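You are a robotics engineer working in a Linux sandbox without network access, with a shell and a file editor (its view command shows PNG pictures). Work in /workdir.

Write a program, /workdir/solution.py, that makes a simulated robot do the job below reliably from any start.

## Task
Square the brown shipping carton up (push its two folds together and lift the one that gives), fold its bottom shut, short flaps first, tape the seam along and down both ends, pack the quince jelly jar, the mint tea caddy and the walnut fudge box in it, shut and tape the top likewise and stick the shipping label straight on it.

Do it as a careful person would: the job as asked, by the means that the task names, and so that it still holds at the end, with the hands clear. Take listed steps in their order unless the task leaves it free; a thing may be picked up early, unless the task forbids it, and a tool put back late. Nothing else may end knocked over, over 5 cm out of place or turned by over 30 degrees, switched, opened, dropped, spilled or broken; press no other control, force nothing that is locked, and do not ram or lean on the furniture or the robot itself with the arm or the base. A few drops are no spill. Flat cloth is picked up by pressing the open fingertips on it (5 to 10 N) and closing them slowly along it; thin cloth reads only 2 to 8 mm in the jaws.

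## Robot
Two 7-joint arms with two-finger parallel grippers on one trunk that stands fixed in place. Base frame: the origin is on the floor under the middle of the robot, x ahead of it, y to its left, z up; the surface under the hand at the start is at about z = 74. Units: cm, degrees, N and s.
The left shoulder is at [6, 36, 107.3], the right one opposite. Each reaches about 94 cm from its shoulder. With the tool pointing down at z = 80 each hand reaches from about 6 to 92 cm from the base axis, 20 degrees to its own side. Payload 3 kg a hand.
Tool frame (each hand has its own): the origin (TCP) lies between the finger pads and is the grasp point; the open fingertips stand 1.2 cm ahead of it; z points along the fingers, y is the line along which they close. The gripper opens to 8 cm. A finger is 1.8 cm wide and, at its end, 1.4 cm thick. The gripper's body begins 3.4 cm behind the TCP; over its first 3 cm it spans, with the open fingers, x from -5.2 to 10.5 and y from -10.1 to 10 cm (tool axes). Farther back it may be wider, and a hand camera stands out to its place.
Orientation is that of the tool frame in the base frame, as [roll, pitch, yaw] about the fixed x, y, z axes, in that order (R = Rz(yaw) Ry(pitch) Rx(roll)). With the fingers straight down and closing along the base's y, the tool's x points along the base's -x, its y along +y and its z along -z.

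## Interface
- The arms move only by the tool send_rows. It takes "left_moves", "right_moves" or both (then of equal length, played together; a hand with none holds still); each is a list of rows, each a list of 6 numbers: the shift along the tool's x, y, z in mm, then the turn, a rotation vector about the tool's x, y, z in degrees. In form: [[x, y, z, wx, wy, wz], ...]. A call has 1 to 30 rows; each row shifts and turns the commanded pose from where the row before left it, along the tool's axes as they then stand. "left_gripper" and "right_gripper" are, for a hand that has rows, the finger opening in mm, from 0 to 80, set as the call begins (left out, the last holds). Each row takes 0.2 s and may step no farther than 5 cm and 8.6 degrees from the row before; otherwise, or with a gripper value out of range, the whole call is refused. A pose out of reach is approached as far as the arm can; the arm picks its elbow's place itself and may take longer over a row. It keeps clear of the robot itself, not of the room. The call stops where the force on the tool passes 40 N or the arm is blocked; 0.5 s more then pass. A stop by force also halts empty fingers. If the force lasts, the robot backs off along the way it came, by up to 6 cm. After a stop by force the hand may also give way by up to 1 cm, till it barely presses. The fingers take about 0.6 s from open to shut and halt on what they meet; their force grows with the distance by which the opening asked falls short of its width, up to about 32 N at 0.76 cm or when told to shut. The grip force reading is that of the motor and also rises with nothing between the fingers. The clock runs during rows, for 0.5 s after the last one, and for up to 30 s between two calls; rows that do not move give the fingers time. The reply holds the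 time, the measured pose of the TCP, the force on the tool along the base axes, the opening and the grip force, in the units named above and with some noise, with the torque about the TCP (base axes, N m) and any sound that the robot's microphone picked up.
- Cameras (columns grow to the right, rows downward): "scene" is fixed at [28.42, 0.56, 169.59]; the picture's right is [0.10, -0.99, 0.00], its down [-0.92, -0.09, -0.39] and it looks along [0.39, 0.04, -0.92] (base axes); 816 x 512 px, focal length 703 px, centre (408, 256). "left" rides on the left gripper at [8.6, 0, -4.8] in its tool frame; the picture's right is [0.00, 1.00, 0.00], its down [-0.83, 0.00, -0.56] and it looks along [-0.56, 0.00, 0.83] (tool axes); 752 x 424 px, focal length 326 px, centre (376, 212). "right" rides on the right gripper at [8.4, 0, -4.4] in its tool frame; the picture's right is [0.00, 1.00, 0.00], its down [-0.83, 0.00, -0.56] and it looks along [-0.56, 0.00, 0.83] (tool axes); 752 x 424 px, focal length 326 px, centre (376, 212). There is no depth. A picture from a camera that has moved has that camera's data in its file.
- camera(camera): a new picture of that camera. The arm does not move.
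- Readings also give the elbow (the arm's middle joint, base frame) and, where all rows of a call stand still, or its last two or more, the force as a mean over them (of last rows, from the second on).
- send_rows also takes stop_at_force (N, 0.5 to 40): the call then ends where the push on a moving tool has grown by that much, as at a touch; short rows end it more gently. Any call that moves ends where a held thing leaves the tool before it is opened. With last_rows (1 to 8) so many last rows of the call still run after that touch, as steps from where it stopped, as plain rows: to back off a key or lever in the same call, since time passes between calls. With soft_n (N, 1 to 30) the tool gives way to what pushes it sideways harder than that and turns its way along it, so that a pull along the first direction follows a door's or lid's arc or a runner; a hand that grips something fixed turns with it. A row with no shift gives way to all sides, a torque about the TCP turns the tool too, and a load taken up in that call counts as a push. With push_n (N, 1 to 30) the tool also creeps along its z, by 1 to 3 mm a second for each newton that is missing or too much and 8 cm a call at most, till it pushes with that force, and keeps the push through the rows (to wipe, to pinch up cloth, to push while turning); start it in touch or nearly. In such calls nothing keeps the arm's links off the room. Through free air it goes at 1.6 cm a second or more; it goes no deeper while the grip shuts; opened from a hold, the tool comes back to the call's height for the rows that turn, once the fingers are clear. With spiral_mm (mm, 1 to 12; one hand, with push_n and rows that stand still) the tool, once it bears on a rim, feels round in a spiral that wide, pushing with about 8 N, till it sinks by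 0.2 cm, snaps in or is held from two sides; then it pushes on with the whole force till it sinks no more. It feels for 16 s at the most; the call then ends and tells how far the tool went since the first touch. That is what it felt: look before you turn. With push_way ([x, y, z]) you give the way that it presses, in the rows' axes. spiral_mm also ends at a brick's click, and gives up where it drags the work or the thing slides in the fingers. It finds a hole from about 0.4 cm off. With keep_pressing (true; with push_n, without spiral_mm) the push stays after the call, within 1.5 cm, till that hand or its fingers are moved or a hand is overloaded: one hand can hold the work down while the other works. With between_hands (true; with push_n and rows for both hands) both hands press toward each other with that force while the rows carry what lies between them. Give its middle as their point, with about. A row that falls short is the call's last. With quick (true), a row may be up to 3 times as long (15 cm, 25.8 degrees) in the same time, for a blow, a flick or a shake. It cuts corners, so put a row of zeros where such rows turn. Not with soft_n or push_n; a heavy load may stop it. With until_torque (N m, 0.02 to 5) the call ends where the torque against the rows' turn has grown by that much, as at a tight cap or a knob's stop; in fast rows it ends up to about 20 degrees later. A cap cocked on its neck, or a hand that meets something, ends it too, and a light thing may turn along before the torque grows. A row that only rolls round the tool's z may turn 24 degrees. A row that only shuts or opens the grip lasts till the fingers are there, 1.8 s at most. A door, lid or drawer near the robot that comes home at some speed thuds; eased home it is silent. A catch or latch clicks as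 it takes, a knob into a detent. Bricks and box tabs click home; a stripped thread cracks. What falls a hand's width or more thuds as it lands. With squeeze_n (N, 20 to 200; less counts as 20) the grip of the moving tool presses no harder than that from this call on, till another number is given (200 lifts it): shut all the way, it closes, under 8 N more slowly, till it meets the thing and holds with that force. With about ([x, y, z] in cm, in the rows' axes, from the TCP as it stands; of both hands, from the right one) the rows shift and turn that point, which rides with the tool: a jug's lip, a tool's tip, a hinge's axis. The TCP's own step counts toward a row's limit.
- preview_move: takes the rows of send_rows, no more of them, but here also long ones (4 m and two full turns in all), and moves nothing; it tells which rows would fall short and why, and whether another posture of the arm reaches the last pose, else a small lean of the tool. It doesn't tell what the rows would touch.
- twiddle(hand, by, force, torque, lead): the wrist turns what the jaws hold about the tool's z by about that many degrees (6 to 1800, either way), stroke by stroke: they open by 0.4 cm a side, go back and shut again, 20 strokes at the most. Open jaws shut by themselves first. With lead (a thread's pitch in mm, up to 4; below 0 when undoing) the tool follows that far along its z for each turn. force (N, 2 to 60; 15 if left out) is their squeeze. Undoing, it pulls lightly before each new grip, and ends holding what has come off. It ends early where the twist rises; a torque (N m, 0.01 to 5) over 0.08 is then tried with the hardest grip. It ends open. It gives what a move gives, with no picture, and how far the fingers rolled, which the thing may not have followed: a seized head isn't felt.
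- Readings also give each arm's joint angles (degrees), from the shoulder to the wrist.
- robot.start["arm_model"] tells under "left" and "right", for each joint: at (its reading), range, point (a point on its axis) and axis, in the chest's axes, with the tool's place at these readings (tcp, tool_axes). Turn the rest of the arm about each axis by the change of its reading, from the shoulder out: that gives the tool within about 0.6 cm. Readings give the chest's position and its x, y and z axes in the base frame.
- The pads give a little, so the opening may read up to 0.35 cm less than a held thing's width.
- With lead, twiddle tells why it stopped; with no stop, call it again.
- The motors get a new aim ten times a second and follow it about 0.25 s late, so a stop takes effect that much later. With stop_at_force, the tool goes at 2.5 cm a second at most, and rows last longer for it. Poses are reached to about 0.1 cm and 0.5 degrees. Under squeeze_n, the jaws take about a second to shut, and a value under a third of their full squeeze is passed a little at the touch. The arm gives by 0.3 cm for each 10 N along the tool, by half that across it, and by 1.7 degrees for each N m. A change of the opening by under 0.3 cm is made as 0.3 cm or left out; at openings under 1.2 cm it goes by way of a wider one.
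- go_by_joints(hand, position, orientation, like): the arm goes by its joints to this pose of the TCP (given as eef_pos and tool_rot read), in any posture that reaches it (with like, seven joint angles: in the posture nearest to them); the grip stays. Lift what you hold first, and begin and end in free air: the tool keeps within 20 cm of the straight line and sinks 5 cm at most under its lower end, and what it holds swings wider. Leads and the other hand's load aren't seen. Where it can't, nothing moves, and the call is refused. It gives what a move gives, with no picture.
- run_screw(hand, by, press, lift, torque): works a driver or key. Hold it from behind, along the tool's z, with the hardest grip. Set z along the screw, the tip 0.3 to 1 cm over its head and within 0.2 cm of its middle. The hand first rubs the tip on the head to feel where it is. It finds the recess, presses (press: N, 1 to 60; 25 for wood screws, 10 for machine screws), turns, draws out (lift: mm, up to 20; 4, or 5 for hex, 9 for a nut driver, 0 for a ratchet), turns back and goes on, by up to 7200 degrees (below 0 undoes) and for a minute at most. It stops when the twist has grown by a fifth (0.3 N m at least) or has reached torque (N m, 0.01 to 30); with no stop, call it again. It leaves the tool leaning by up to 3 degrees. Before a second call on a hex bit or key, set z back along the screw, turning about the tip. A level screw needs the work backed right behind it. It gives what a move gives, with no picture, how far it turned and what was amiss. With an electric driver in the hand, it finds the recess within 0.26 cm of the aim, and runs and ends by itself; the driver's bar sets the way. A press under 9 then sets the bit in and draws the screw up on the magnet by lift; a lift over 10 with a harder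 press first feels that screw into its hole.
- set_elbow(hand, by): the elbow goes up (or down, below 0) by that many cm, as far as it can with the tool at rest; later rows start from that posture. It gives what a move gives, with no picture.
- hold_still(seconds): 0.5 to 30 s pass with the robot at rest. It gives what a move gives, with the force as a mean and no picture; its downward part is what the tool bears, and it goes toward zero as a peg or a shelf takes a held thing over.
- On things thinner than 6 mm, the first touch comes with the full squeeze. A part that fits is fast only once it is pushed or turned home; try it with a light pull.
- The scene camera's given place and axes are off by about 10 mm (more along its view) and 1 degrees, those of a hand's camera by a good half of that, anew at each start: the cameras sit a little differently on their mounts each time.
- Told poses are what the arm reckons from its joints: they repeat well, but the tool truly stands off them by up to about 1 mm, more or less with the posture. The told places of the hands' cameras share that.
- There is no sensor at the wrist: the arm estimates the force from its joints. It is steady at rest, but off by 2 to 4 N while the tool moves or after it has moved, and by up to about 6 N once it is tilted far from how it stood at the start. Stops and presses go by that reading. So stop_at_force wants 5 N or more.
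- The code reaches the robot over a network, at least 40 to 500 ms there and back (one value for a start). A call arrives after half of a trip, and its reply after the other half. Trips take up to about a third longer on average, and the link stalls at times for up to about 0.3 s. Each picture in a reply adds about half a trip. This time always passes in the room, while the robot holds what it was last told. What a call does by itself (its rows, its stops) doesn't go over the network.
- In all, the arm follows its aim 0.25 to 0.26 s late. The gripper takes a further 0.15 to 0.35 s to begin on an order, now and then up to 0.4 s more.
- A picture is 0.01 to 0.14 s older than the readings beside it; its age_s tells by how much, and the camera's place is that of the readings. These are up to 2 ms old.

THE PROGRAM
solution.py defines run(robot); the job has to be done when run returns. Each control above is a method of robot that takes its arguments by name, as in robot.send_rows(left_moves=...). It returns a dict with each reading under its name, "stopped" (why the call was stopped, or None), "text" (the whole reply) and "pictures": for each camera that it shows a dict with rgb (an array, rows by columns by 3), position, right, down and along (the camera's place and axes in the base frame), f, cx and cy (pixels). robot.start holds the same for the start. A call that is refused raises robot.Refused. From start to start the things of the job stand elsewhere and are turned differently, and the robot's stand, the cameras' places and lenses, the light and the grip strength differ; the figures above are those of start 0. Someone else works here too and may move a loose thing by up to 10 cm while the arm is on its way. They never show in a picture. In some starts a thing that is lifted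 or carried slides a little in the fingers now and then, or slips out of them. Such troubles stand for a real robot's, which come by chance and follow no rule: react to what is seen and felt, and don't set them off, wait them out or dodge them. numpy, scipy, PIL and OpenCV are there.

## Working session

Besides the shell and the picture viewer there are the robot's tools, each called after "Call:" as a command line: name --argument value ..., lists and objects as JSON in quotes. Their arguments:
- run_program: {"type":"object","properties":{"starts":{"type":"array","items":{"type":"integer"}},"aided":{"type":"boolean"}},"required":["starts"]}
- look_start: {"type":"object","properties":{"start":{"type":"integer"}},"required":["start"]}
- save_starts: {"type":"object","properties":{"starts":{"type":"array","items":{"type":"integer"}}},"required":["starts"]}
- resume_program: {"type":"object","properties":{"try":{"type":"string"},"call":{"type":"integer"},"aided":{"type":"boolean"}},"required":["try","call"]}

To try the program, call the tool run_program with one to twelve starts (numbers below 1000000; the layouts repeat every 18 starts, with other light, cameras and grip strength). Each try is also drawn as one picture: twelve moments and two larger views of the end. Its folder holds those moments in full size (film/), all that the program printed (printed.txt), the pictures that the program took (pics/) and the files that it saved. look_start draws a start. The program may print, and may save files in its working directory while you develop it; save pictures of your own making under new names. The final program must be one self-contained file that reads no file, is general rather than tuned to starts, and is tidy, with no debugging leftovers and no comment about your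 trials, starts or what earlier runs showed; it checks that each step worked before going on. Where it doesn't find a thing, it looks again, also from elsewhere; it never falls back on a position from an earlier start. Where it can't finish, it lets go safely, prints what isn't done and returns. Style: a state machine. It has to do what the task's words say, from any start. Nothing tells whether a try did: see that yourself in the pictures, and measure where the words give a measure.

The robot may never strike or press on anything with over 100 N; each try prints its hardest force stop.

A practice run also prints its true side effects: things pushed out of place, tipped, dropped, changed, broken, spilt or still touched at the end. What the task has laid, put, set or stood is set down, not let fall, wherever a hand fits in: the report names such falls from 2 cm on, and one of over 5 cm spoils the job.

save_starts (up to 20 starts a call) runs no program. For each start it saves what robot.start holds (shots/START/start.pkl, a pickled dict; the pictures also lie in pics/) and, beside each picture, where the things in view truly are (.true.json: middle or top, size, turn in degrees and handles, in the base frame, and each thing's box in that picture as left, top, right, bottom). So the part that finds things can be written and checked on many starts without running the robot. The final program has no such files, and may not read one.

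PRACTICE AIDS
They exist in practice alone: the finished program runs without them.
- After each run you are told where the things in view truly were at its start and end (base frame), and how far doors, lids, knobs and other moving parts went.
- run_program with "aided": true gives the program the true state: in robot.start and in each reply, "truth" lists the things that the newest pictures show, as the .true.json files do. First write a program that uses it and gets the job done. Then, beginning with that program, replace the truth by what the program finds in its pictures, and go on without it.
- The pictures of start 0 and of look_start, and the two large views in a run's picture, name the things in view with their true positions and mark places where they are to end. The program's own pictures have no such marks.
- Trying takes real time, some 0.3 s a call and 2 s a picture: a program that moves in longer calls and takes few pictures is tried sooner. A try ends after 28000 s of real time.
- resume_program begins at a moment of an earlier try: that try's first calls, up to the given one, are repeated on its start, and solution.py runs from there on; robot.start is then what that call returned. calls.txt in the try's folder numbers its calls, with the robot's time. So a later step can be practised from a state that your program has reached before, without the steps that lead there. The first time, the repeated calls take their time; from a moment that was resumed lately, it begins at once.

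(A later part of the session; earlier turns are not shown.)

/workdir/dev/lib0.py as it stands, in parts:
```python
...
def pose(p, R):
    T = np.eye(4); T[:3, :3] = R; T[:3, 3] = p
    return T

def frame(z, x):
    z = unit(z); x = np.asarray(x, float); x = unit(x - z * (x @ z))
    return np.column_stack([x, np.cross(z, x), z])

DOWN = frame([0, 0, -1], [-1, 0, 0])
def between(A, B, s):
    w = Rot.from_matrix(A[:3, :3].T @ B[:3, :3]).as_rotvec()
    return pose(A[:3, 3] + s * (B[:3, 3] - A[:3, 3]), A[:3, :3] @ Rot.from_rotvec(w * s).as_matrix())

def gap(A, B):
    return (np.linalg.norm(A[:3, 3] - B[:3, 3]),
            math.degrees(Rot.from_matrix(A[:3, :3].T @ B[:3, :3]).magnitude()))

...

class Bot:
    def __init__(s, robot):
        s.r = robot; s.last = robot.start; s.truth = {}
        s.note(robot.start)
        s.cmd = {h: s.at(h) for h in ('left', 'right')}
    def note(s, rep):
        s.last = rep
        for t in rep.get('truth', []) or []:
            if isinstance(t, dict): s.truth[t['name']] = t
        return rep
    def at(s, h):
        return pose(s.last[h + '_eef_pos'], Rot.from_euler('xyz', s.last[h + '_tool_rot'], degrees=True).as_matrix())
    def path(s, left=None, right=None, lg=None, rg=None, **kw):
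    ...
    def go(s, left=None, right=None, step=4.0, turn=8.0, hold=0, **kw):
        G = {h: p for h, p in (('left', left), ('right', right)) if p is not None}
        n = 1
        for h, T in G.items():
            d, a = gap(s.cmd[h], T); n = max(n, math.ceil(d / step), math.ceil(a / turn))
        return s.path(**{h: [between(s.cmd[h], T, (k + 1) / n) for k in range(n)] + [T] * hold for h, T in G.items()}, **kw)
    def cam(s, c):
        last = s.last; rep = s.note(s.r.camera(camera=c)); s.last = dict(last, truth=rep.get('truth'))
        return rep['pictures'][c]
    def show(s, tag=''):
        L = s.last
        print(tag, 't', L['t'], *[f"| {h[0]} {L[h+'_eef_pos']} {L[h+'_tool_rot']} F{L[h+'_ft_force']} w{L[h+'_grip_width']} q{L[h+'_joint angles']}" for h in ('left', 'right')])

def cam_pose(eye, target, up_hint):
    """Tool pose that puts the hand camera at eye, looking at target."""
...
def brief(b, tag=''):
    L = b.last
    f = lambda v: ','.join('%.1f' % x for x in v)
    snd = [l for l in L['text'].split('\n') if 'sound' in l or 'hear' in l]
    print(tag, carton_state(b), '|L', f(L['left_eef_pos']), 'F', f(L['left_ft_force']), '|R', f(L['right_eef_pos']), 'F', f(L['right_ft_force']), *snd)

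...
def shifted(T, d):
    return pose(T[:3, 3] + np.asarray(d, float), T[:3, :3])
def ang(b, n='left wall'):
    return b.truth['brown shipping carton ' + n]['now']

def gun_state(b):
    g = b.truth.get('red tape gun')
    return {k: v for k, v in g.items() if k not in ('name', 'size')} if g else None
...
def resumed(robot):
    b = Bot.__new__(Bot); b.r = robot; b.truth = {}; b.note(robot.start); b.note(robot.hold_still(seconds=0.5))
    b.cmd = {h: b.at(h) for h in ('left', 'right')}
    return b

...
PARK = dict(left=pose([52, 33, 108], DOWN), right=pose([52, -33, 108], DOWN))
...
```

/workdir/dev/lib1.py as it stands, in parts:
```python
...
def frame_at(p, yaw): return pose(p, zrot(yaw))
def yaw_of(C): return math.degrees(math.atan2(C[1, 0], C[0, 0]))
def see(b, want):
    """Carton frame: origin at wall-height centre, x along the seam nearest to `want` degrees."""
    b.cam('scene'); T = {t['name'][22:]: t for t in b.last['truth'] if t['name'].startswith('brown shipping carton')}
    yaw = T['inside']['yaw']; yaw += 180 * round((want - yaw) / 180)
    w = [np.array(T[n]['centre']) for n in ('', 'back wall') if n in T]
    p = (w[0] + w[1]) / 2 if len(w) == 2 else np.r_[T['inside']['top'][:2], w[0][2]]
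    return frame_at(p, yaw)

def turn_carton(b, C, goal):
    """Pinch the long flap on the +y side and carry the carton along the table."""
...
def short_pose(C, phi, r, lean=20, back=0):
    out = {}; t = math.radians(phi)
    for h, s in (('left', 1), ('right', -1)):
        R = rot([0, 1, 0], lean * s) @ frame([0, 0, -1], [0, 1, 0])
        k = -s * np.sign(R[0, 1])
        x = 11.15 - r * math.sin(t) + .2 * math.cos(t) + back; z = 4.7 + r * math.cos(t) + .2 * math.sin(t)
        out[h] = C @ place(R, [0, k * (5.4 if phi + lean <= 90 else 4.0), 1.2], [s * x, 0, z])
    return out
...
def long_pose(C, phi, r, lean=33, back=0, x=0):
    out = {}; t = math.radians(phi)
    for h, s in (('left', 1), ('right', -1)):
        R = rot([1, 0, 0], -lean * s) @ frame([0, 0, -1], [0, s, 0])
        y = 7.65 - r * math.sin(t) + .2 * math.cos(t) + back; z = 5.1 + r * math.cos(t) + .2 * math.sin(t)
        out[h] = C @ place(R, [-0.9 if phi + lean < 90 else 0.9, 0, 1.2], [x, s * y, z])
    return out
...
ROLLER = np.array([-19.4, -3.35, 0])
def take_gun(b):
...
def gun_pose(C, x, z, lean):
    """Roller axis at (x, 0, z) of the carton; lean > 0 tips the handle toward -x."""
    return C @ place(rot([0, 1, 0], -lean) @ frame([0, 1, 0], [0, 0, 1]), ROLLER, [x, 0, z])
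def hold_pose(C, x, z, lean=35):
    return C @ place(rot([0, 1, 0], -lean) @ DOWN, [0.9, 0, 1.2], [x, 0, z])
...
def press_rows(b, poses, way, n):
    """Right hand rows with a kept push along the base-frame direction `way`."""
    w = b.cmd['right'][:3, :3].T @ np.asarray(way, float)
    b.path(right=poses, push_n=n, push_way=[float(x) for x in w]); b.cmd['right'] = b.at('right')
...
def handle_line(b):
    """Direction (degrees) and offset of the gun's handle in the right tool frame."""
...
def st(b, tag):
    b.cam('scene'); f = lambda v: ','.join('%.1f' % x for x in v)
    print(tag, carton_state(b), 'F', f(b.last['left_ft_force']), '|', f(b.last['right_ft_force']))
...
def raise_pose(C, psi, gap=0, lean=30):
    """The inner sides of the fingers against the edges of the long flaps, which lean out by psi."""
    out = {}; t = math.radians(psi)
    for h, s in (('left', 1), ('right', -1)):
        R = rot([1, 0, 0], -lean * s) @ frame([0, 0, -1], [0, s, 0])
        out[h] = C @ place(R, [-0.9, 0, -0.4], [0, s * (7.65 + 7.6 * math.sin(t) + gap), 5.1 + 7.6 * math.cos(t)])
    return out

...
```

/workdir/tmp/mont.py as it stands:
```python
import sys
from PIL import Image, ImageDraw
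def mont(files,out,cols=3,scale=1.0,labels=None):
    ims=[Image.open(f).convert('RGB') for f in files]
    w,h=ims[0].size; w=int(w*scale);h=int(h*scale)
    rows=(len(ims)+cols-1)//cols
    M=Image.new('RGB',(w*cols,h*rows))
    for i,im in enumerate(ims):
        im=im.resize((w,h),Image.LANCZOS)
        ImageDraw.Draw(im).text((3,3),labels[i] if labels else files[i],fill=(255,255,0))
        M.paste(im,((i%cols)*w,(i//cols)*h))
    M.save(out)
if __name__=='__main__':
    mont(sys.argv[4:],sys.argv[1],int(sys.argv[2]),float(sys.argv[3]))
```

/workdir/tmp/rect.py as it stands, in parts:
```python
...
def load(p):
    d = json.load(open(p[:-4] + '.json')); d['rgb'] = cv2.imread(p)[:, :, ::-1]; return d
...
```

View /workdir/start0/pics/000_scene.png

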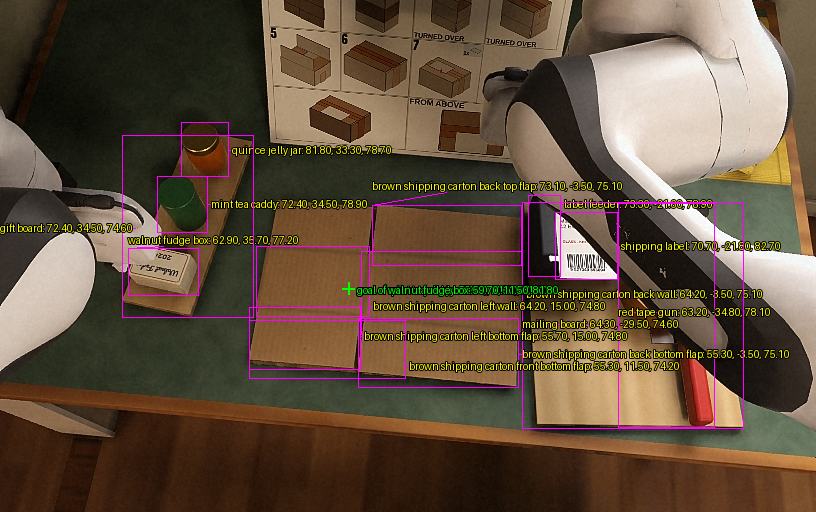

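```bash
cd /workdir && cat > dev/q1.py <<'EOF'
def run(robot):
    b = resumed(robot); C = see(b, 0)
    a = -ang(b, 'front top flap')
    P = raise_pose(C, a, 1.5)
    b.go(**{h: shifted(T, [0, 0, 6]) for h, T in P.items()}, lg=80, rg=80); b.go(**P, step=1.5)
    for psi, lean in ((a - 3, 30), (58, 20), (45, 5), (30, 0), (15, 0), (3, 0)):
        b.go(**raise_pose(C, psi, 0, lean), step=.5, turn=3)
    b.go(**long_pose(C, 17, 6, 20), step=.5, turn=3); st(b, 'over')
    b.note(robot.hold_still(seconds=10)); b.go(**long_pose(C, -20, 6), step=.5)
    b.go(**{h: shifted(b.cmd[h], [0, 0, 8]) for h in P}); b.go(**PARK)
    C = see(b, 0); st(b, 'raised'); turn_carton(b, C, frame_at([59, 3, C[2, 3]], 90))
    C = see(b, 90); print(C[:3, 3], yaw_of(C))
    P = short_pose(C, 0, 6, back=2)
    b.go(**{h: shifted(T, [0, 0, 9]) for h, T in P.items()}, lg=80, rg=80); b.go(**P, step=2)
    for phi, r in ((0, 6), (25, 5.5), (45, 4.8), (65, 4.2), (85, 3.6), (110, 3.3), (135, 3.2), (143, 3.2)):
        b.go(right=short_pose(C, phi, r)['right'], left=short_pose(C, min(phi, 100), max(r, 3.5))['left'], step=.4)
        if phi > 80: st(b, 'short %g' % phi)
    b.note(b.r.hold_still(seconds=10))
    for phi, r in ((110, 3.2), (80, 3.4)): b.go(right=short_pose(C, phi, r)['right'], left=short_pose(C, phi - 25, 3.8)['left'], step=.5)
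    b.go(**{h: shifted(b.cmd[h], [0, 4 if h == 'left' else -4, 12]) for h in P}, step=2); b.go(**PARK)
    C = see(b, -90); st(b, 'shorts'); turn_carton2(b, C, frame_at([59, 3, C[2, 3]], 0))
    C = see(b, 0); print(C[:3, 3], yaw_of(C))
    hold = lambda phi, r: short_pose(C @ pose([0, 2.5, 0], np.eye(3)), phi, r)['right']
    b.go(left=shifted(hold(45, 4.8), [0, 0, 9]), lg=80, right=shifted(long_pose(C, 0, 6, back=2, x=4)['right'], [0, 0, 8]), rg=80)
    b.go(left=hold(45, 4.8), right=long_pose(C, 0, 6, back=2, x=4)['right'], step=1.5); b.show()
    for phi, r in ((65, 4.2), (85, 3.6), (97, 3.5)): b.go(left=hold(phi, r), step=.4)
    st(b, 'held')
    for phi, r in ((0, 6), (25, 5.7), (45, 5.2), (55, 4.8)):
        b.go(right=long_pose(C, phi, r, x=4)['right'], step=.3); st(b, 'long %g' % phi)
    b.go(left=shifted(b.cmd['left'], [0, 0, 12]), step=1.5); st(b, 'left off')
    P = long_pose(C, 0, 6, back=2)['left']; b.go(left=shifted(P, [0, 0, 8])); b.go(left=P, step=1.5)
    for phi, r in ((0, 6), (25, 5.7), (45, 5.2)): b.go(left=long_pose(C, phi, r)['left'], step=.4)
    st(b, 'left 45')
    for phi, r in ((65, 4.4), (80, 3.8), (95, 3.4)):
        b.go(left=long_pose(C, phi, r)['left'], right=long_pose(C, phi, r, x=4)['right'], step=.4); st(b, 'long %g' % phi)
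    b.note(b.r.hold_still(seconds=10))
    for phi, r in ((65, 4.4), (35, 5.4)): b.go(left=long_pose(C, phi, r)['left'], right=long_pose(C, phi, r, x=4)['right'], step=.5)
    b.go(**{h: shifted(b.cmd[h], [0, 4 if h == 'left' else -4, 8]) for h in ('left', 'right')}, step=2); b.go(**PARK); st(b, 'longs')
def turn_carton2(b, C, goal):
    grip = pose([0, 7.65, 5.1 + 7.6 - 1.6], DOWN)
    b.go(left=shifted(C @ grip, [0, 0, 7]), lg=45); b.show(); b.go(left=C @ grip, step=1.5)
    b.go(left=C @ grip, hold=5, lg=0); print('pinch', b.last['left_grip_width'], b.last['left_ft_force'])
    n = max(1, math.ceil(gap(C, goal)[1] / 4), math.ceil(gap(C, goal)[0] / .8))
    b.path(left=[between(C, goal, (k + 1) / n) @ grip for k in range(n)]); brief(b, 'turned')
    b.go(left=goal @ grip, hold=4, lg=30); b.go(left=shifted(goal @ grip, [0, 0, 8]), step=2); b.go(left=PARK['left'])
EOF
cat dev/lib0.py dev/lib1.py dev/q1.py > solution.py
```

```text
(no output)
```

Call:
resume_program --try "runs/052_start0" --call 369 --aided true

```text
start 0: the program crashed; ended at 681 s after 26 calls; force stops 0; side effects: pc tools was pushed out of place; picture: runs/053_start0/film.png
truly, at the start (base frame, cm): brown shipping carton middle [64.2, 11.5, 74.2], turned -90.0 degrees; quince jelly jar middle [81.8, 33.3, 78.7], turned 83.0 degrees; brown shipping carton inside top [59.7, 11.5, 81.8], turned -90.0 degrees; mint tea caddy middle [72.4, 34.5, 78.9], turned 83.0 degrees; walnut fudge box middle [62.9, 35.7, 77.2], turned 83.0 degrees; shipping label middle [70.7, -21.8, 82.7], turned -86.0 degrees; label feeder middle [73.3, -21.6, 78.9], turned -86.0 degrees; brown shipping carton back wall middle [64.2, -3.5, 75.1], turned to 178.0 degrees (shut 90.0, open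 0.0); brown shipping carton back top flap middle [73.1, -3.5, 75.1], turned to 0.0 degrees (shut 90.0, open 0.0); red tape gun middle [63.2, -34.8, 78.1], turned 4.0 degrees; brown shipping carton back bottom flap middle [55.3, -3.5, 75.1], turned to 0.0 degrees (shut 90.0, open 0.0); mailing board middle [64.3, -29.5, 74.6], turned -86.0 degrees; brown shipping carton left bottom flap middle [55.7, 15.0, 74.8], turned to 0.0 degrees (shut 90.0, open 0.0); gift board middle [72.4, 34.5, 74.6], turned 83.0 degrees; brown shipping carton left wall middle [64.2, 15.0, 74.8], turned to 2.0 degrees (shut 90.0, open 0.0); brown shipping carton front bottom flap middle [55.3, 11.5, 74.2], turned to 0.0 degrees (shut 90.0, open 0.0)
truly, at the end (base frame, cm): brown shipping carton middle [51.7, 2.7, 79.2], turned 90.0 degrees; quince jelly jar middle [55.4, 2.5, 77.9], turned 170.0 degrees; mint tea caddy middle [59.3, 8.3, 78.5], turned -168.0 degrees; walnut fudge box middle [62.8, 2.7, 76.4], turned 179.0 degrees; shipping label middle [69.8, -30.2, 82.7], turned -90.0 degrees; brown shipping carton right top flap middle [59.4, 13.9, 87.7], turned to 0.2 degrees (shut 90.0, open 0.0); brown shipping carton left top flap middle [59.4, -8.4, 87.7], turned to 0.4 degrees (shut 90.0, open 0.0); red tape gun middle [62.4, -42.4, 78.1], turned 0.0 degrees; brown shipping carton right wall middle [59.4, 13.9, 79.2], turned to 89.8 degrees (shut 90.0, open 0.0); mailing board middle [62.9, -37.4, 74.6], turned -90.0 degrees; label feeder middle [72.4, -30.2, 78.9], turned -90.0 degrees; brown shipping carton front top flap middle [51.6, 2.7, 88.1], turned to -1.6 degrees (shut 90.0, open 0.0); brown shipping carton left wall middle [59.4, -8.5, 79.2], turned to 89.8 degrees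 (shut 90.0, open 0.0); gift board middle [72.4, 34.5, 74.6], turned 83.0 degrees; brown shipping carton back top flap middle [67.2, 2.7, 88.1], turned to -1.8 degrees (shut 90.0, open 0.0); brown shipping carton right bottom flap middle [59.4, 10.1, 74.5], turned to 89.7 degrees (shut 90.0, open 0.0)
truly, parts that move: brown shipping carton back wall turns from 90 (shut) to 0 (open) degrees: 178 at the start, 90.2 to 178 on the way, 90.2 at the end; brown shipping carton back top flap turns from 90 (shut) to 0 (open) degrees: 0 at the start, -122.8 to 17.2 on the way, -1.8 at the end; brown shipping carton back bottom flap turns from 90 (shut) to 0 (open) degrees: 0 at the start, 0 to 90.3 on the way, 90.1 at the end; brown shipping carton left bottom flap turns from 90 (shut) to 0 (open) degrees: 0 at the start, 0 to 89.8 on the way, 89.8 at the end; brown shipping carton left wall turns from 90 (shut) to 0 (open) degrees: 2 at the start, 2 to 89.8 on the way, 89.8 at the end; brown shipping carton front bottom flap turns from 90 (shut) to 0 (open) degrees: 0 at the start, 0 to 90.3 on the way, 90.1 at the end; brown shipping carton front top flap turns from 90 (shut) to 0 (open) degrees: 0.9 at the start, -123.3 to 17.6 on the way, -1.6 at the end; brown shipping carton right top flap turns from 90 (shut) to 0 (open) degrees: 0.2 at the start, 0.2 to 0.2 on the way, 0.2 at the end
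over C[59.0,10.7,79.2] y0 t90 W 89,90,89 B -,89,90,90 T 0,0,17,17 F -2.0,2.0,-0.6 | 0.8,-1.3,-0.4
raised C[59.0,10.7,79.2] y0 t90 W -,90,89 B -,-,-,- T 0,0,-1,-1 F -0.6,0.0,-0.3 | 0.7,2.6,-1.1
pinch 0.33 [0.5, 0.3, 0.2]
turned C[51.7,2.7,79.2] y90 t90 W 89,90,89 B 89,89,90,- T 0,0,0,-1 |L 51.6,2.9,90.2 F -2.4,0.5,1.9 |R 52.0,-33.0,108.0 F -1.5,3.1,1.4
Traceback (most recent call last):
  File "solution.py", line 324, in run
    C = see(b, 90); print(C[:3, 3], yaw_of(C))
  File "solution.py", line 159, in see
    yaw = T['inside']['yaw']; yaw += 180 * round((want - yaw) / 180)
          ~^^^^^^^^^^
KeyError: 'inside'
```

```bash
cd /workdir && tail -3 runs/053_start0/calls.txt && python - <<'EOF'
import re
s=open('dev/lib1.py').read()
s=s.replace("yaw = T['inside']['yaw'];","yaw = T['inside' if 'inside' in T else '']['yaw'];")
s=s.replace("""else np.r_[T['inside']['top'][:2], w[0][2]]""","""else (np.r_[T['inside']['top'][:2], w[0][2]] if 'inside' in T else w[0] + 7.65 * np.array([math.sin(math.radians(T['']['yaw'])), -math.cos(math.radians(T['']['yaw'])), 0]))""")
open('dev/lib1.py','w').write(s)
s=open('dev/q1.py').read()
i=s.index("    a = -ang"); j=s.index("    C = see(b, 90)")
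s=s[:i].replace("; C = see(b, 0)","")+s[j:]
open('dev/q2.py','w').write(s)
EOF
cat dev/lib0.py dev/lib1.py dev/q2.py > solution.py
```

```text
393 677.7 s send_rows
394 680.7 s send_rows
395 680.7 s camera
```

Call:
resume_program --try "runs/053_start0" --call 394 --aided true

```text
start 0: the program ran to its end; ended at 786 s after 65 calls; force stops 0; side effects: pc tools was pushed out of place; picture: runs/054_start0/film.png
truly, at the start (base frame, cm): brown shipping carton middle [64.2, 11.5, 74.2], turned -90.0 degrees; quince jelly jar middle [81.8, 33.3, 78.7], turned 83.0 degrees; brown shipping carton inside top [59.7, 11.5, 81.8], turned -90.0 degrees; mint tea caddy middle [72.4, 34.5, 78.9], turned 83.0 degrees; walnut fudge box middle [62.9, 35.7, 77.2], turned 83.0 degrees; shipping label middle [70.7, -21.8, 82.7], turned -86.0 degrees; label feeder middle [73.3, -21.6, 78.9], turned -86.0 degrees; brown shipping carton back wall middle [64.2, -3.5, 75.1], turned to 178.0 degrees (shut 90.0, open 0.0); brown shipping carton back top flap middle [73.1, -3.5, 75.1], turned to 0.0 degrees (shut 90.0, open 0.0); red tape gun middle [63.2, -34.8, 78.1], turned 4.0 degrees; brown shipping carton back bottom flap middle [55.3, -3.5, 75.1], turned to 0.0 degrees (shut 90.0, open 0.0); mailing board middle [64.3, -29.5, 74.6], turned -86.0 degrees; brown shipping carton left bottom flap middle [55.7, 15.0, 74.8], turned to 0.0 degrees (shut 90.0, open 0.0); gift board middle [72.4, 34.5, 74.6], turned 83.0 degrees; brown shipping carton left wall middle [64.2, 15.0, 74.8], turned to 2.0 degrees (shut 90.0, open 0.0); brown shipping carton front bottom flap middle [55.3, 11.5, 74.2], turned to 0.0 degrees (shut 90.0, open 0.0)
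truly, at the end (base frame, cm): brown shipping carton middle [59.2, -4.5, 79.2], turned -180.0 degrees; quince jelly jar middle [59.3, -0.8, 77.9], turned -100.0 degrees; brown shipping carton inside top [59.2, 3.2, 74.8], turned -180.0 degrees; mint tea caddy middle [53.5, 3.0, 78.5], turned -78.0 degrees; walnut fudge box middle [59.1, 6.6, 76.3], turned -90.0 degrees; shipping label middle [69.8, -30.2, 82.7], turned -90.0 degrees; brown shipping carton back top flap middle [59.1, 8.5, 87.3], turned to 38.7 degrees (shut 90.0, open 0.0); red tape gun middle [62.4, -42.4, 78.1], turned 0.0 degrees; mailing board middle [62.9, -37.4, 74.6], turned -90.0 degrees; label feeder middle [72.4, -30.2, 78.9], turned -90.0 degrees; brown shipping carton back wall middle [59.1, 10.9, 79.2], turned to 90.2 degrees (shut 90.0, open 0.0); brown shipping carton front top flap middle [59.2, -2.0, 87.2], turned to 40.4 degrees (shut 90.0, open 0.0); brown shipping carton right top flap middle [51.8, 3.2, 84.2], turned to 85.9 degrees (shut 90.0, open 0.0); gift board middle [72.4, 34.5, 74.6], turned 83.0 degrees; brown shipping carton left top flap middle [66.5, 3.2, 84.2], turned to 86.1 degrees (shut 90.0, open 0.0); brown shipping carton right wall middle [48.0, 3.2, 79.2], turned to 89.8 degrees (shut 90.0, open 0.0)
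truly, parts that move: brown shipping carton back wall turns from 90 (shut) to 0 (open) degrees: 178 at the start, 90.2 to 178 on the way, 90.2 at the end; brown shipping carton back top flap turns from 90 (shut) to 0 (open) degrees: 0 at the start, -73.5 to 90.3 on the way, 38.7 at the end; brown shipping carton back bottom flap turns from 90 (shut) to 0 (open) degrees: 0 at the start, 0 to 90.1 on the way, 90 at the end; brown shipping carton left bottom flap turns from 90 (shut) to 0 (open) degrees: 0 at the start, 0 to 89.8 on the way, 89.7 at the end; brown shipping carton left wall turns from 90 (shut) to 0 (open) degrees: 2 at the start, 2 to 89.8 on the way, 89.8 at the end; brown shipping carton front bottom flap turns from 90 (shut) to 0 (open) degrees: 0 at the start, 0 to 90.1 on the way, 90 at the end; brown shipping carton front top flap turns from 90 (shut) to 0 (open) degrees: -73.8 at the start, -73.8 to 90.3 on the way, 40.4 at the end; brown shipping carton left top flap turns from 90 (shut) to 0 (open) degrees: 0.4 at the start, 0.4 to 139.9 on the way, 86.1 at the end
[59.35  2.7  79.2 ] 89.99999999999999
short 85 C[51.7,2.7,79.2] y90 t90 W 89,90,89 B 89,89,90,90 T 82,83,-1,-1 F -2.1,3.8,4.7 | -0.7,-0.6,5.8
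short 110 C[51.7,2.7,79.2] y90 t90 W 89,90,89 B 89,89,90,90 T 106,97,-1,-1 F -3.1,1.2,5.4 | 3.2,5.5,7.4
short 135 C[51.7,2.7,79.2] y90 t90 W 89,90,89 B 89,89,90,90 T 130,97,-1,-1 F -2.6,0.7,4.9 | 1.3,7.6,3.4
short 143 C[51.7,2.7,79.2] y90 t90 W 89,90,89 B 89,89,90,90 T 139,97,-1,-1 F -2.8,0.8,4.8 | 1.8,7.6,3.7
shorts C[51.7,2.7,79.2] y90 t90 W 89,-,89 B -,89,-,- T 84,58,-1,-1 F -0.3,0.6,-0.7 | 1.2,2.3,0.7
 t 718.9 | l [66.89, 2.74, 97.22] [-179.9, -0.3, 89.8] F[-1.3, 0.7, 0.2] w4.49 q[159.6, -59.3, -106.6, 85.4, -57.3, 78.5, -33.3] | r [52.01, -32.99, 108.0] [180.0, -0.1, 179.8] F[0.0, 0.6, -0.5] w7.99 q[2.0, -15.2, 1.6, 133.9, 0.5, 61.4, 3.5]
pinch 0.33 [-0.1, 0.7, 0.4]
turned C[58.8,-4.7,79.2] y180 t90 W 89,90,89 B 89,89,90,90 T 84,58,-1,0 |L 58.8,10.7,90.3 F -1.1,0.4,-0.4 |R 52.0,-33.0,108.0 F 0.3,1.0,-1.3
[58.85  3.   79.2 ] 0.0
 t 740.2 | l [45.42, 5.54, 86.79] [160.2, 0.1, 89.9] F[0.7, 0.0, 0.4] w7.95 q[141.4, -39.6, -105.1, 139.4, -86.2, 46.1, 9.9] | r [62.86, -8.36, 90.66] [179.8, 33.1, -90.4] F[-1.0, 3.3, 1.5] w7.99 q[13.0, 24.1, 8.8, 115.0, 47.2, 38.5, -106.1]
held C[59.0,-4.7,79.2] y179 t90 W 89,90,89 B -,89,90,90 T 84,96,-1,-1 F -1.4,1.3,3.5 | -1.0,3.3,1.4
long 0 C[59.0,-4.7,79.2] y179 t90 W 89,90,89 B -,89,90,90 T 84,96,0,-1 F -1.1,1.2,2.9 | 0.5,0.9,-1.6
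long 25 C[59.0,-4.7,79.2] y180 t90 W 89,90,89 B -,89,90,90 T 84,96,24,-1 F -1.1,1.0,3.0 | 2.3,-1.5,0.1
long 45 C[59.0,-4.7,79.2] y180 t90 W 89,90,89 B -,89,90,90 T 86,96,44,-1 F -0.7,0.9,2.9 | 2.7,-0.2,4.6
long 55 C[59.0,-4.7,79.2] y180 t90 W 89,90,89 B 89,89,90,- T 87,96,54,-1 F -0.4,0.5,2.7 | -0.1,1.7,7.3
left off C[59.0,-4.7,79.2] y180 t90 W 89,90,89 B 89,-,90,90 T 87,87,54,-1 F -0.3,0.6,-0.4 | 0.0,1.2,6.6
left 45 C[59.0,-4.7,79.2] y180 t90 W 89,90,89 B 89,-,90,90 T 87,87,54,45 F -2.4,2.7,3.3 | 0.4,0.8,5.0
long 65 C[59.2,-4.5,79.2] y-180 t90 W 89,90,89 B 89,-,90,90 T 88,88,63,65 F -2.0,6.9,2.5 | 1.3,-3.6,2.7
long 80 C[59.2,-4.5,79.2] y-180 t90 W 89,90,89 B 89,89,90,90 T 88,89,76,78 F -2.3,0.0,5.8 | 2.1,4.6,7.8
long 95 C[59.2,-4.5,79.2] y-180 t90 W 89,90,89 B 89,89,90,90 T 89,89,90,90 F -1.4,-4.5,8.2 | 0.5,7.8,8.9
longs C[59.2,-4.5,79.2] y-180 t90 W 89,90,- B -,-,-,- T 86,85,40,38 F 0.6,-0.1,-0.8 | 0.0,2.8,1.0
```

```bash
cd /workdir && tail -2 runs/054_start0/calls.txt && ls runs/054_start0/pics | tail -3 && cat shots/0/pics/000_scene.true.json | python -c "
import json,sys
for t in json.load(sys.stdin)['things']:
    if 'label' in t['name'] or 'gun' in t['name'] or 'goal' in t['name']: print(t)"
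```

```text
458 786.0 s send_rows
459 786.0 s camera
523_scene.png
529_scene.json
529_scene.png
{'name': 'shipping label', 'centre': [70.7, -21.8, 82.7], 'size': [7.6, 11.4, 0.0], 'yaw': -86.0, 'tilt': 0, 'foot_top_z': [82.6, 82.8], 'box': [555, 212, 617, 279]}
{'name': 'label feeder', 'centre': [73.3, -21.6, 78.9], 'size': [12.0, 11.8, 7.5], 'yaw': -86.0, 'tilt': 0, 'foot_top_z': [75.2, 82.7], 'box': [528, 195, 560, 276]}
{'name': 'red tape gun', 'centre': [63.2, -34.8, 78.1], 'size': [30.7, 12.5, 5.8], 'yaw': 4.0, 'tilt': 0, 'foot_top_z': [75.2, 81.0], 'handles': [[54.0, -37.2, 78.1]], 'box': [618, 203, 714, 427]}
```

View /workdir/runs/054_start0/film.png

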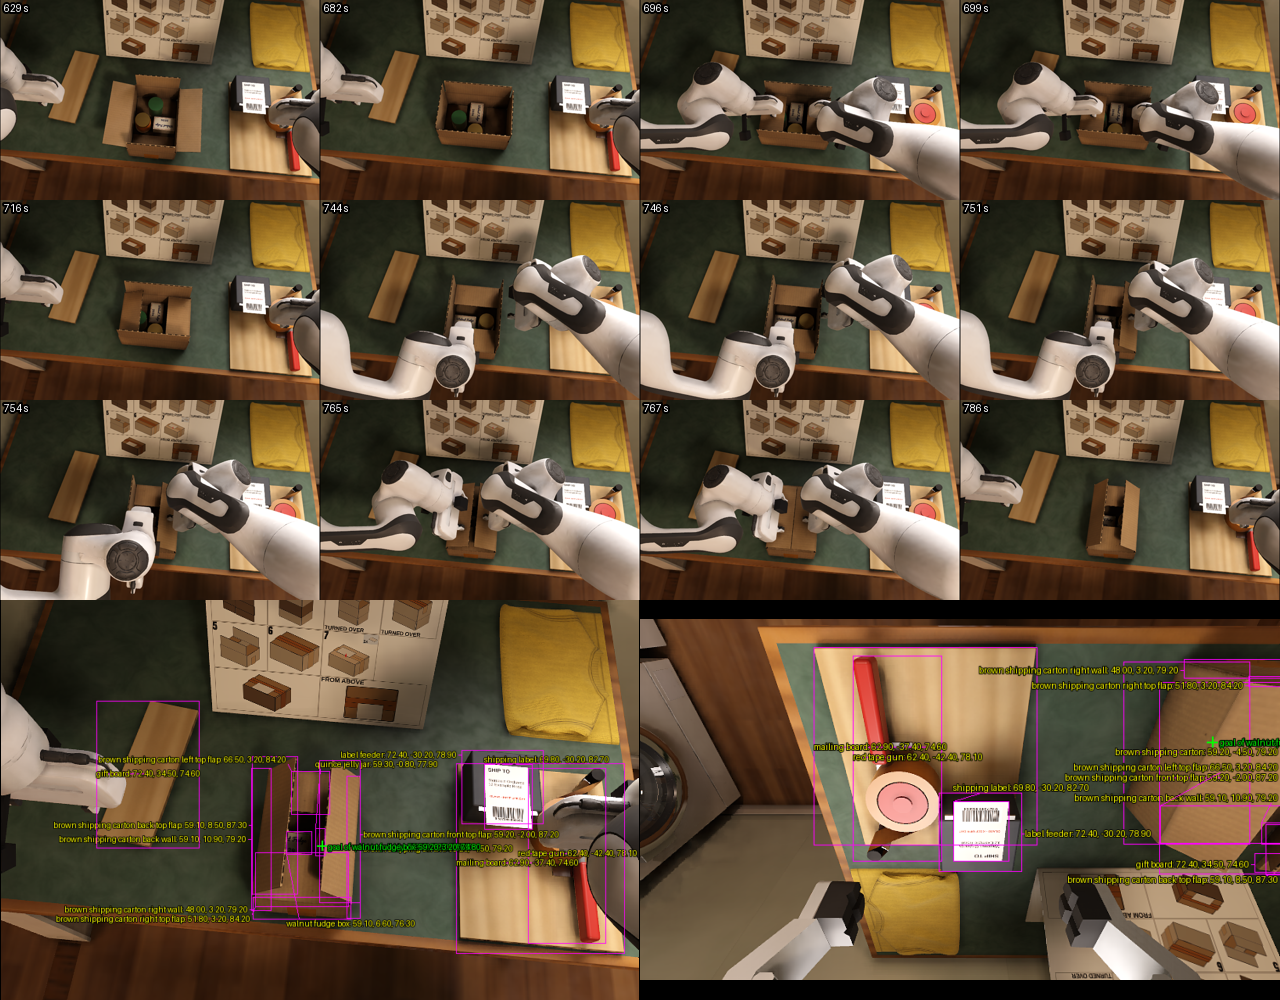

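```bash
cd /workdir && python - <<'EOF'
s=open('dev/lib0.py').read()
s=s.replace("        s.last = rep\n        for t in","        s.last = rep; HEARD.extend(l for l in rep.get('text', '').split(chr(10)) if 'heard' in l)\n        for t in")
s=s.replace("class Bot:","HEARD = []\ndef heard():\n    s = ' '.join(HEARD).replace('heard:', ''); del HEARD[:]; return s\nclass Bot:")
open('dev/lib0.py','w').write(s)
EOF
cat > dev/q3.py <<'EOF'
def tq(b, C, tag):
    L = b.last; f = lambda v: ','.join('%.1f' % x for x in v)
    print(tag, 'FL', f(L['left_ft_force']), '|roller', f((np.linalg.inv(C) @ b.at('right') @ np.r_[ROLLER, 1])[:3]), 'F', f(L['right_ft_force']), 'w', L['right_grip_width'], heard())
def run(robot):
    b = resumed(robot); C = see(b, 0); print(C[:3, 3], yaw_of(C))
    g0 = dict(b.truth['red tape gun'])
    take_gun(b); ROLLER[:] = [-18.6, -3.45, 0]
    b.go(left=hold_pose(C, -8, 15), lg=50); b.go(left=hold_pose(C, -8, 6.2), step=.6); st(b, 'half')
    b.go(left=hold_pose(C, -8, 5.3 - .9), step=.3); st(b, 'hold')
    b.go(right=gun_pose(C, 14.5, 9, -10)); b.go(right=gun_pose(C, 14.5, -1.5, -10), step=1.5, hold=2); tq(b, C, 'ready')
    b.go(right=gun_pose(C, 11.5, -1.5, -10), step=.3, hold=3); tq(b, C, 'press')
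    b.go(right=gun_pose(C, 11.5, 4.5, -10), step=.4); tq(b, C, 'up')
    b.go(right=shifted(b.cmd['right'], [1.2, 0, .6]), step=.3); b.go(right=shifted(b.cmd['right'], [0, 0, 2.5]), step=.4); tq(b, C, 'off')
    print('handle', handle_line(b))
    b.go(right=gun_pose(C, 9.2, 7.6, -6), step=.4, turn=1); tq(b, C, 'over')
    b.go(right=gun_pose(C, 9.2, 5, -6), step=.2, stop_at_force=6); tq(b, C, 'land')
    ex = C[:3, 0]
    T = b.cmd['right']; press_rows(b, [T] * 3 + [shifted(T, -.4 * i * ex) for i in range(1, 25)], [0, 0, -1], 9); tq(b, C, 'top')
    b.go(left=shifted(b.cmd['left'], [-2, 0, 4]), step=.6); b.go(left=pose([50, 28, 108], DOWN)); st(b, 'left off')
    T = b.cmd['right']; press_rows(b, [T] * 3 + [shifted(T, -.4 * i * ex) for i in range(1, 25)], [0, 0, -1], 9); tq(b, C, 'top')
    b.go(right=shifted(b.cmd['right'], [0, 0, 1.2]), step=.4); print('handle', handle_line(b)); st(b, 'edge')
    b.go(right=gun_pose(C, -12, 7.5, 45), step=.6, turn=4); tq(b, C, 'round')
    H = lambda z: C @ pose([5.6, 0, z + 1.2], DOWN)
    b.go(left=H(13), lg=50); b.go(left=H(6), step=1); b.go(left=H(4.7), step=.3); tq(b, C, 'hold')
    b.go(right=gun_pose(C, -14, 6, 65), step=.6, turn=4); b.go(right=gun_pose(C, -14, 4.2, 75), step=.6, turn=4); tq(b, C, 'ready'); b.show()
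    T = b.cmd['right']; press_rows(b, [T] * 14, ex, 7); tq(b, C, 'press')
    T = b.cmd['right']; press_rows(b, [shifted(T, [0, 0, -.3 * i]) for i in range(1, 20)], ex, 7); tq(b, C, 'down'); b.show()
    b.go(right=shifted(b.cmd['right'], -2 * ex), step=.6); tq(b, C, 'back')
    b.go(left=shifted(b.cmd['left'], [0, 0, 8]), step=2); b.go(left=PARK['left'])
    b.go(right=gun_pose(C, -14.5, 7, 60), turn=5); tq(b, C, 'up'); b.go(right=gun_pose(C, -8, 12, 20), turn=5); tq(b, C, 'up')
    b.go(right=shifted(gun_pose(C, -4, 17, 10), [0, -22, 0]), turn=5); tq(b, C, 'side')
    a = math.radians(g0['yaw']); u = np.array([math.cos(a), math.sin(a), 0]); v = np.array([-u[1], u[0], 0])
    p = np.r_[g0['centre'][:2], 78.2] - 4.9 * u - 1.5 * v; R = frame([0, 0, -1], -u)
    b.go(right=pose(p + [0, 0, 24], R), turn=5)
    b.go(right=pose(p + [0, 0, 2], R), step=1.5); b.go(right=pose(p - [0, 0, .5], R), step=.3, stop_at_force=6)
    b.go(right=b.cmd['right'], hold=4, rg=40); b.go(right=shifted(b.cmd['right'], -2 * u), step=.6); b.go(right=shifted(b.cmd['right'], [0, 0, 12]), step=2)
    b.go(right=PARK['right']); st(b, 'done'); print(gun_state(b), heard())
    b.go(left=cam_pose(C[:3, 3] + [-24, 10, 22], C[:3, 3] + [-8, 0, 0], [1, 0, 0])); b.cam('left'); b.go(left=PARK['left'])
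EOF
cat dev/lib0.py dev/lib1.py dev/q3.py > solution.py
```

```text
(no output)
```

Call:
resume_program --try "runs/054_start0" --call 458 --aided true

```text
start 0: the program ran to its end; ended at 920 s after 63 calls; force stops 0; side effects: pc tools was pushed out of place; picture: runs/055_start0/film.png
truly, at the start (base frame, cm): brown shipping carton middle [64.2, 11.5, 74.2], turned -90.0 degrees; quince jelly jar middle [81.8, 33.3, 78.7], turned 83.0 degrees; brown shipping carton inside top [59.7, 11.5, 81.8], turned -90.0 degrees; mint tea caddy middle [72.4, 34.5, 78.9], turned 83.0 degrees; walnut fudge box middle [62.9, 35.7, 77.2], turned 83.0 degrees; shipping label middle [70.7, -21.8, 82.7], turned -86.0 degrees; label feeder middle [73.3, -21.6, 78.9], turned -86.0 degrees; brown shipping carton back wall middle [64.2, -3.5, 75.1], turned to 178.0 degrees (shut 90.0, open 0.0); brown shipping carton back top flap middle [73.1, -3.5, 75.1], turned to 0.0 degrees (shut 90.0, open 0.0); red tape gun middle [63.2, -34.8, 78.1], turned 4.0 degrees; brown shipping carton back bottom flap middle [55.3, -3.5, 75.1], turned to 0.0 degrees (shut 90.0, open 0.0); mailing board middle [64.3, -29.5, 74.6], turned -86.0 degrees; brown shipping carton left bottom flap middle [55.7, 15.0, 74.8], turned to 0.0 degrees (shut 90.0, open 0.0); gift board middle [72.4, 34.5, 74.6], turned 83.0 degrees; brown shipping carton left wall middle [64.2, 15.0, 74.8], turned to 2.0 degrees (shut 90.0, open 0.0); brown shipping carton front bottom flap middle [55.3, 11.5, 74.2], turned to 0.0 degrees (shut 90.0, open 0.0)
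truly, at the end (base frame, cm): brown shipping carton middle [60.1, -1.2, 79.2], turned 174.0 degrees; quince jelly jar middle [60.7, 2.3, 77.9], turned -105.0 degrees; brown shipping carton inside top [60.9, 6.4, 74.8], turned 174.0 degrees; walnut fudge box middle [61.1, 9.8, 76.3], turned -96.0 degrees; shipping label middle [69.9, -30.1, 82.7], turned -90.0 degrees; brown shipping carton back top flap middle [61.5, 11.7, 87.3], turned to 37.6 degrees (shut 90.0, open 0.0); red tape gun middle [61.8, -43.0, 78.1], turned -1.0 degrees; mailing board middle [62.9, -37.3, 74.6], turned -90.0 degrees; brown shipping carton right top flap middle [53.6, 7.2, 84.2], turned to 85.8 degrees (shut 90.0, open 0.0); label feeder middle [72.5, -30.1, 78.9], turned -90.0 degrees; brown shipping carton back wall middle [61.7, 14.0, 79.2], turned to 90.2 degrees (shut 90.0, open 0.0); brown shipping carton right wall middle [49.8, 7.6, 79.2], turned to 89.8 degrees (shut 90.0, open 0.0); brown shipping carton front top flap middle [60.4, 1.2, 87.2], turned to 39.8 degrees (shut 90.0, open 0.0); gift board middle [72.4, 34.5, 74.6], turned 83.0 degrees; brown shipping carton left top flap middle [68.2, 5.6, 84.2], turned to 86.0 degrees (shut 90.0, open 0.0)
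truly, parts that move: brown shipping carton back wall turns from 90 (shut) to 0 (open) degrees: 178 at the start, 90.2 to 178 on the way, 90.2 at the end; brown shipping carton back top flap turns from 90 (shut) to 0 (open) degrees: 0 at the start, -1.8 to 90.3 on the way, 37.6 at the end; brown shipping carton back bottom flap turns from 90 (shut) to 0 (open) degrees: 0 at the start, 0 to 90 on the way, 90 at the end; brown shipping carton left bottom flap turns from 90 (shut) to 0 (open) degrees: 0 at the start, 0 to 89.8 on the way, 89.7 at the end; brown shipping carton left wall turns from 90 (shut) to 0 (open) degrees: 2 at the start, 2 to 89.8 on the way, 89.8 at the end; brown shipping carton front bottom flap turns from 90 (shut) to 0 (open) degrees: 0 at the start, 0 to 90.1 on the way, 90 at the end; brown shipping carton right top flap turns from 90 (shut) to 0 (open) degrees: 0.2 at the start, 0.2 to 98.1 on the way, 85.8 at the end; brown shipping carton left top flap turns from 90 (shut) to 0 (open) degrees: 0.4 at the start, 0.4 to 139.9 on the way, 86 at the end
.1, -44.1, 78.1]]} [ 58.  -43.9  78.2] 2.21
ROLLER [-17.78448719  -2.97759924   1.8587679 ]
half C[57.7,-3.2,79.2] y172 t90 W 89,90,- B 89,89,90,90 T 89,89,65,80 F -0.6,-2.6,6.9 | 1.0,0.9,-1.0
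hold C[57.6,-3.1,79.2] y171 t90 W 89,90,- B 89,89,90,90 T 89,89,78,87 F -1.0,4.7,30.6 | 1.0,0.8,-1.1
ready FL -1.3,4.2,30.0 |roller 14.6,-0.2,-1.6 F 2.2,1.1,-0.1 w 2.21 
press FL -0.5,2.2,21.8 |roller 12.3,-0.3,-1.7 F 9.5,0.4,-1.9 w 2.21 
up FL -0.8,2.2,22.1 |roller 12.2,-0.4,4.2 F 6.6,-0.7,-5.7 w 2.24 
off FL -0.1,2.1,21.1 |roller 12.7,-0.2,7.5 F 0.9,1.0,-3.4 w 2.21 
handle (-66.94537444486562, np.float64(13.73005417596381), 1.555720218915513)
over FL 0.1,2.0,21.1 |roller 9.2,-0.2,7.5 F 3.0,2.5,-1.7 w 2.21 
land FL -0.3,2.4,6.0 |roller 9.1,-0.0,6.3 F 1.4,3.1,2.5 w 2.21 
top FL 0.4,1.9,5.0 |roller -0.6,0.0,6.2 F 3.7,0.5,3.1 w 2.21 
left off C[57.6,-3.1,79.2] y171 t90 W 89,90,- B 89,-,90,90 T 89,89,40,90 F -1.4,-0.5,0.3 | 2.1,0.0,2.7
top FL -1.2,-0.2,0.1 |roller -10.3,0.0,6.1 F 3.5,0.9,3.3 w 2.21 
handle (-42.328346026142, np.float64(5.693897820875155), 0.9336982196325702)
edge C[57.6,-3.1,79.2] y171 t90 W 89,90,- B 89,89,90,90 T 89,89,40,79 F -1.1,-0.2,0.1 | -0.4,1.0,-1.1
round FL -1.1,-0.5,0.5 |roller -11.9,-0.2,7.3 F 3.3,1.9,-2.6 w 2.21 
hold FL -1.6,0.5,13.4 |roller -11.9,-0.2,7.3 F 2.5,0.9,-0.9 w 2.21 
ready FL -1.2,0.6,12.6 |roller -13.8,-0.3,3.9 F 2.4,1.4,-1.4 w 2.21 
 t 878.7 | l [64.77, 3.0, 86.48] [-178.8, 0.5, -179.8] F[-1.2, 0.6, 12.6] w4.95 q[161.8, -56.9, -120.6, 95.3, -54.8, 60.4, 58.8] | r [28.2, 3.0, 91.2] [90.6, -14.7, 179.7] F[2.4, 1.4, -1.4] w2.21 q[20.5, 11.5, 19.5, 160.1, 129.1, 80.7, -70.7]
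press FL 1.6,0.4,12.1 |roller -11.4,-0.0,3.7 F -5.4,3.2,-2.5 w 2.21 
down FL 3.9,0.0,11.8 |roller -11.1,0.2,-2.0 F -4.4,3.2,0.2 w 2.21 
 t 886.4 | l [64.94, 3.04, 86.47] [-178.9, 0.7, -179.9] F[3.9, 0.0, 11.8] w4.98 q[161.9, -57.0, -120.7, 95.0, -55.0, 60.4, 58.7] | r [31.06, 3.02, 85.54] [90.4, -15.8, -178.8] F[-4.4, 3.2, 0.2] w2.21 q[19.1, 26.4, 15.3, 151.1, 121.5, 82.1, -74.8]
back FL 4.2,-0.4,11.0 |roller -12.6,-0.3,-1.8 F 2.8,1.3,-3.4 w 2.21 
up FL -0.8,-0.6,-0.6 |roller -14.1,-0.3,7.3 F 3.9,3.9,-2.8 w 2.21 
up FL -1.1,-0.8,0.2 |roller -7.6,-0.5,12.5 F 1.8,1.6,-4.9 w 2.21 
side FL -0.6,-0.2,-0.1 |roller -4.3,-22.7,17.5 F 1.5,3.0,-4.0 w 2.21 
done C[60.1,-1.2,79.2] y174 t90 W 89,90,- B -,-,-,- T 86,85,39,37 F -0.6,-0.4,0.2 | 1.7,3.0,-0.1
{'centre': [61.8, -43.0, 78.1], 'yaw': -1.0, 'tilt': 0, 'foot_top_z': [75.2, 81.0], 'handles': [[52.4, -44.5, 78.1]]}
```

View /workdir/runs/055_start0/film.png

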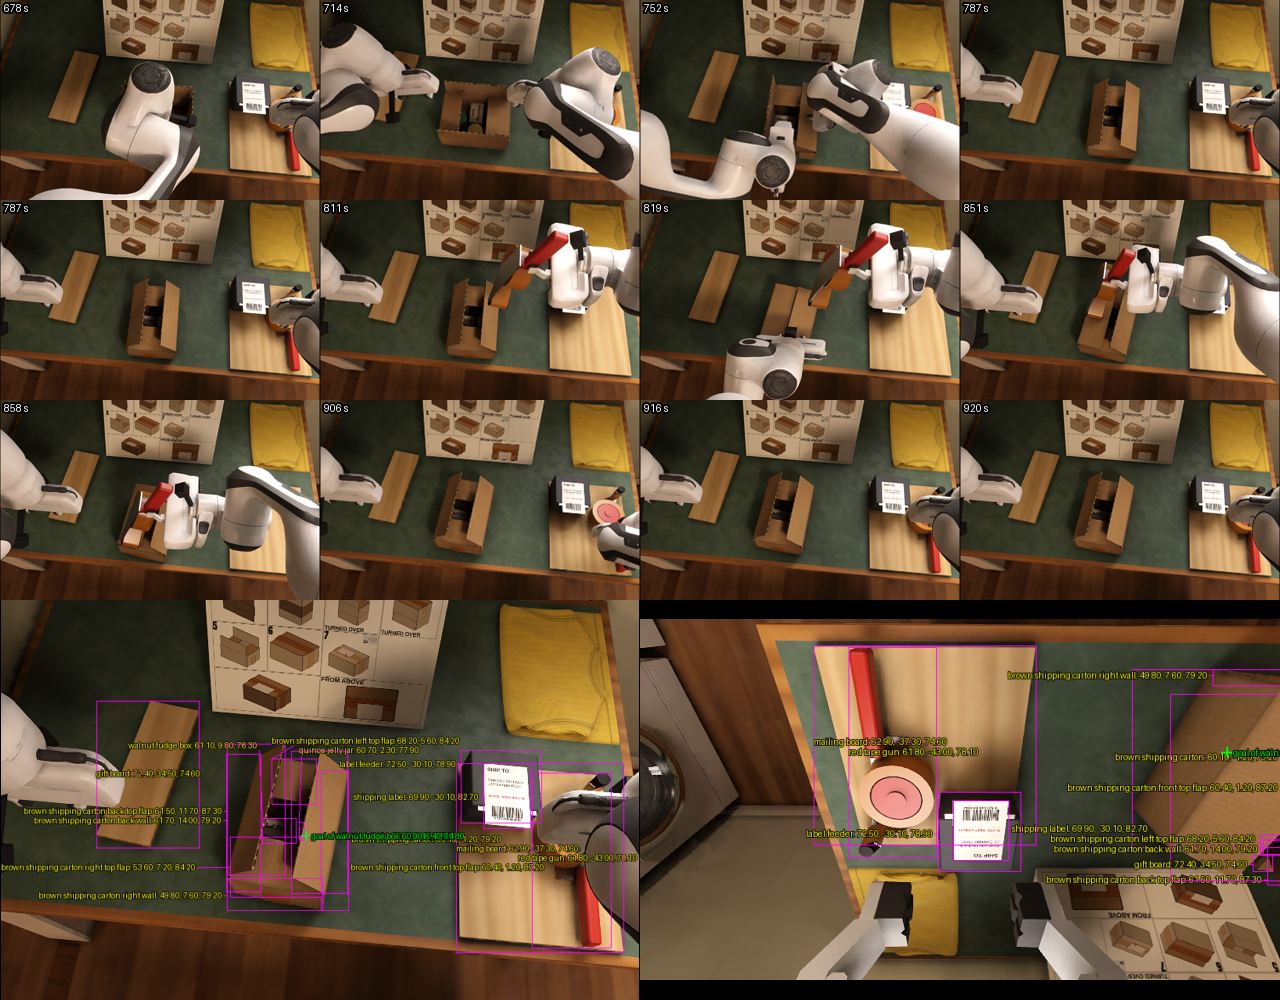

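```bash
cd /workdir && head -5 runs/055_start0/printed.txt | cut -c1-260; ls runs/055_start0/pics | grep png | tail -14
```

```text
[59.15  3.2  79.2 ] 0.0
{'centre': [62.4, -42.4, 78.1], 'yaw': 0.0, 'tilt': 0, 'foot_top_z': [75.2, 81.0], 'handles': [[53.0, -44.2, 78.1]]} [ 57.6 -43.9  78.2]
{'centre': [62.4, -42.4, 78.1], 'yaw': 0.0, 'tilt': 0, 'foot_top_z': [75.2, 81.0], 'handles': [[53.1, -44.1, 78.1]]} [ 58.  -43.9  78.2] 2.21
ROLLER [-17.78448719  -2.97759924   1.8587679 ]
half C[57.7,-3.2,79.2] y172 t90 W 89,90,- B 89,89,90,90 T 89,89,65,80 F -0.6,-2.6,6.9 | 1.0,0.9,-1.0
534_scene.png
535_scene.png
540_right.png
542_right.png
547_scene.png
550_scene.png
552_scene.png
559_right.png
565_scene.png
568_right.png
569_scene.png
593_scene.png
595_left.png
```

```bash
cd /workdir && P=runs/055_start0/pics; python tmp/mont.py tmp/m.png 2 0.7 $P/542_right.png $P/559_right.png $P/547_scene.png $P/550_scene.png
```

```text
(no output)
```

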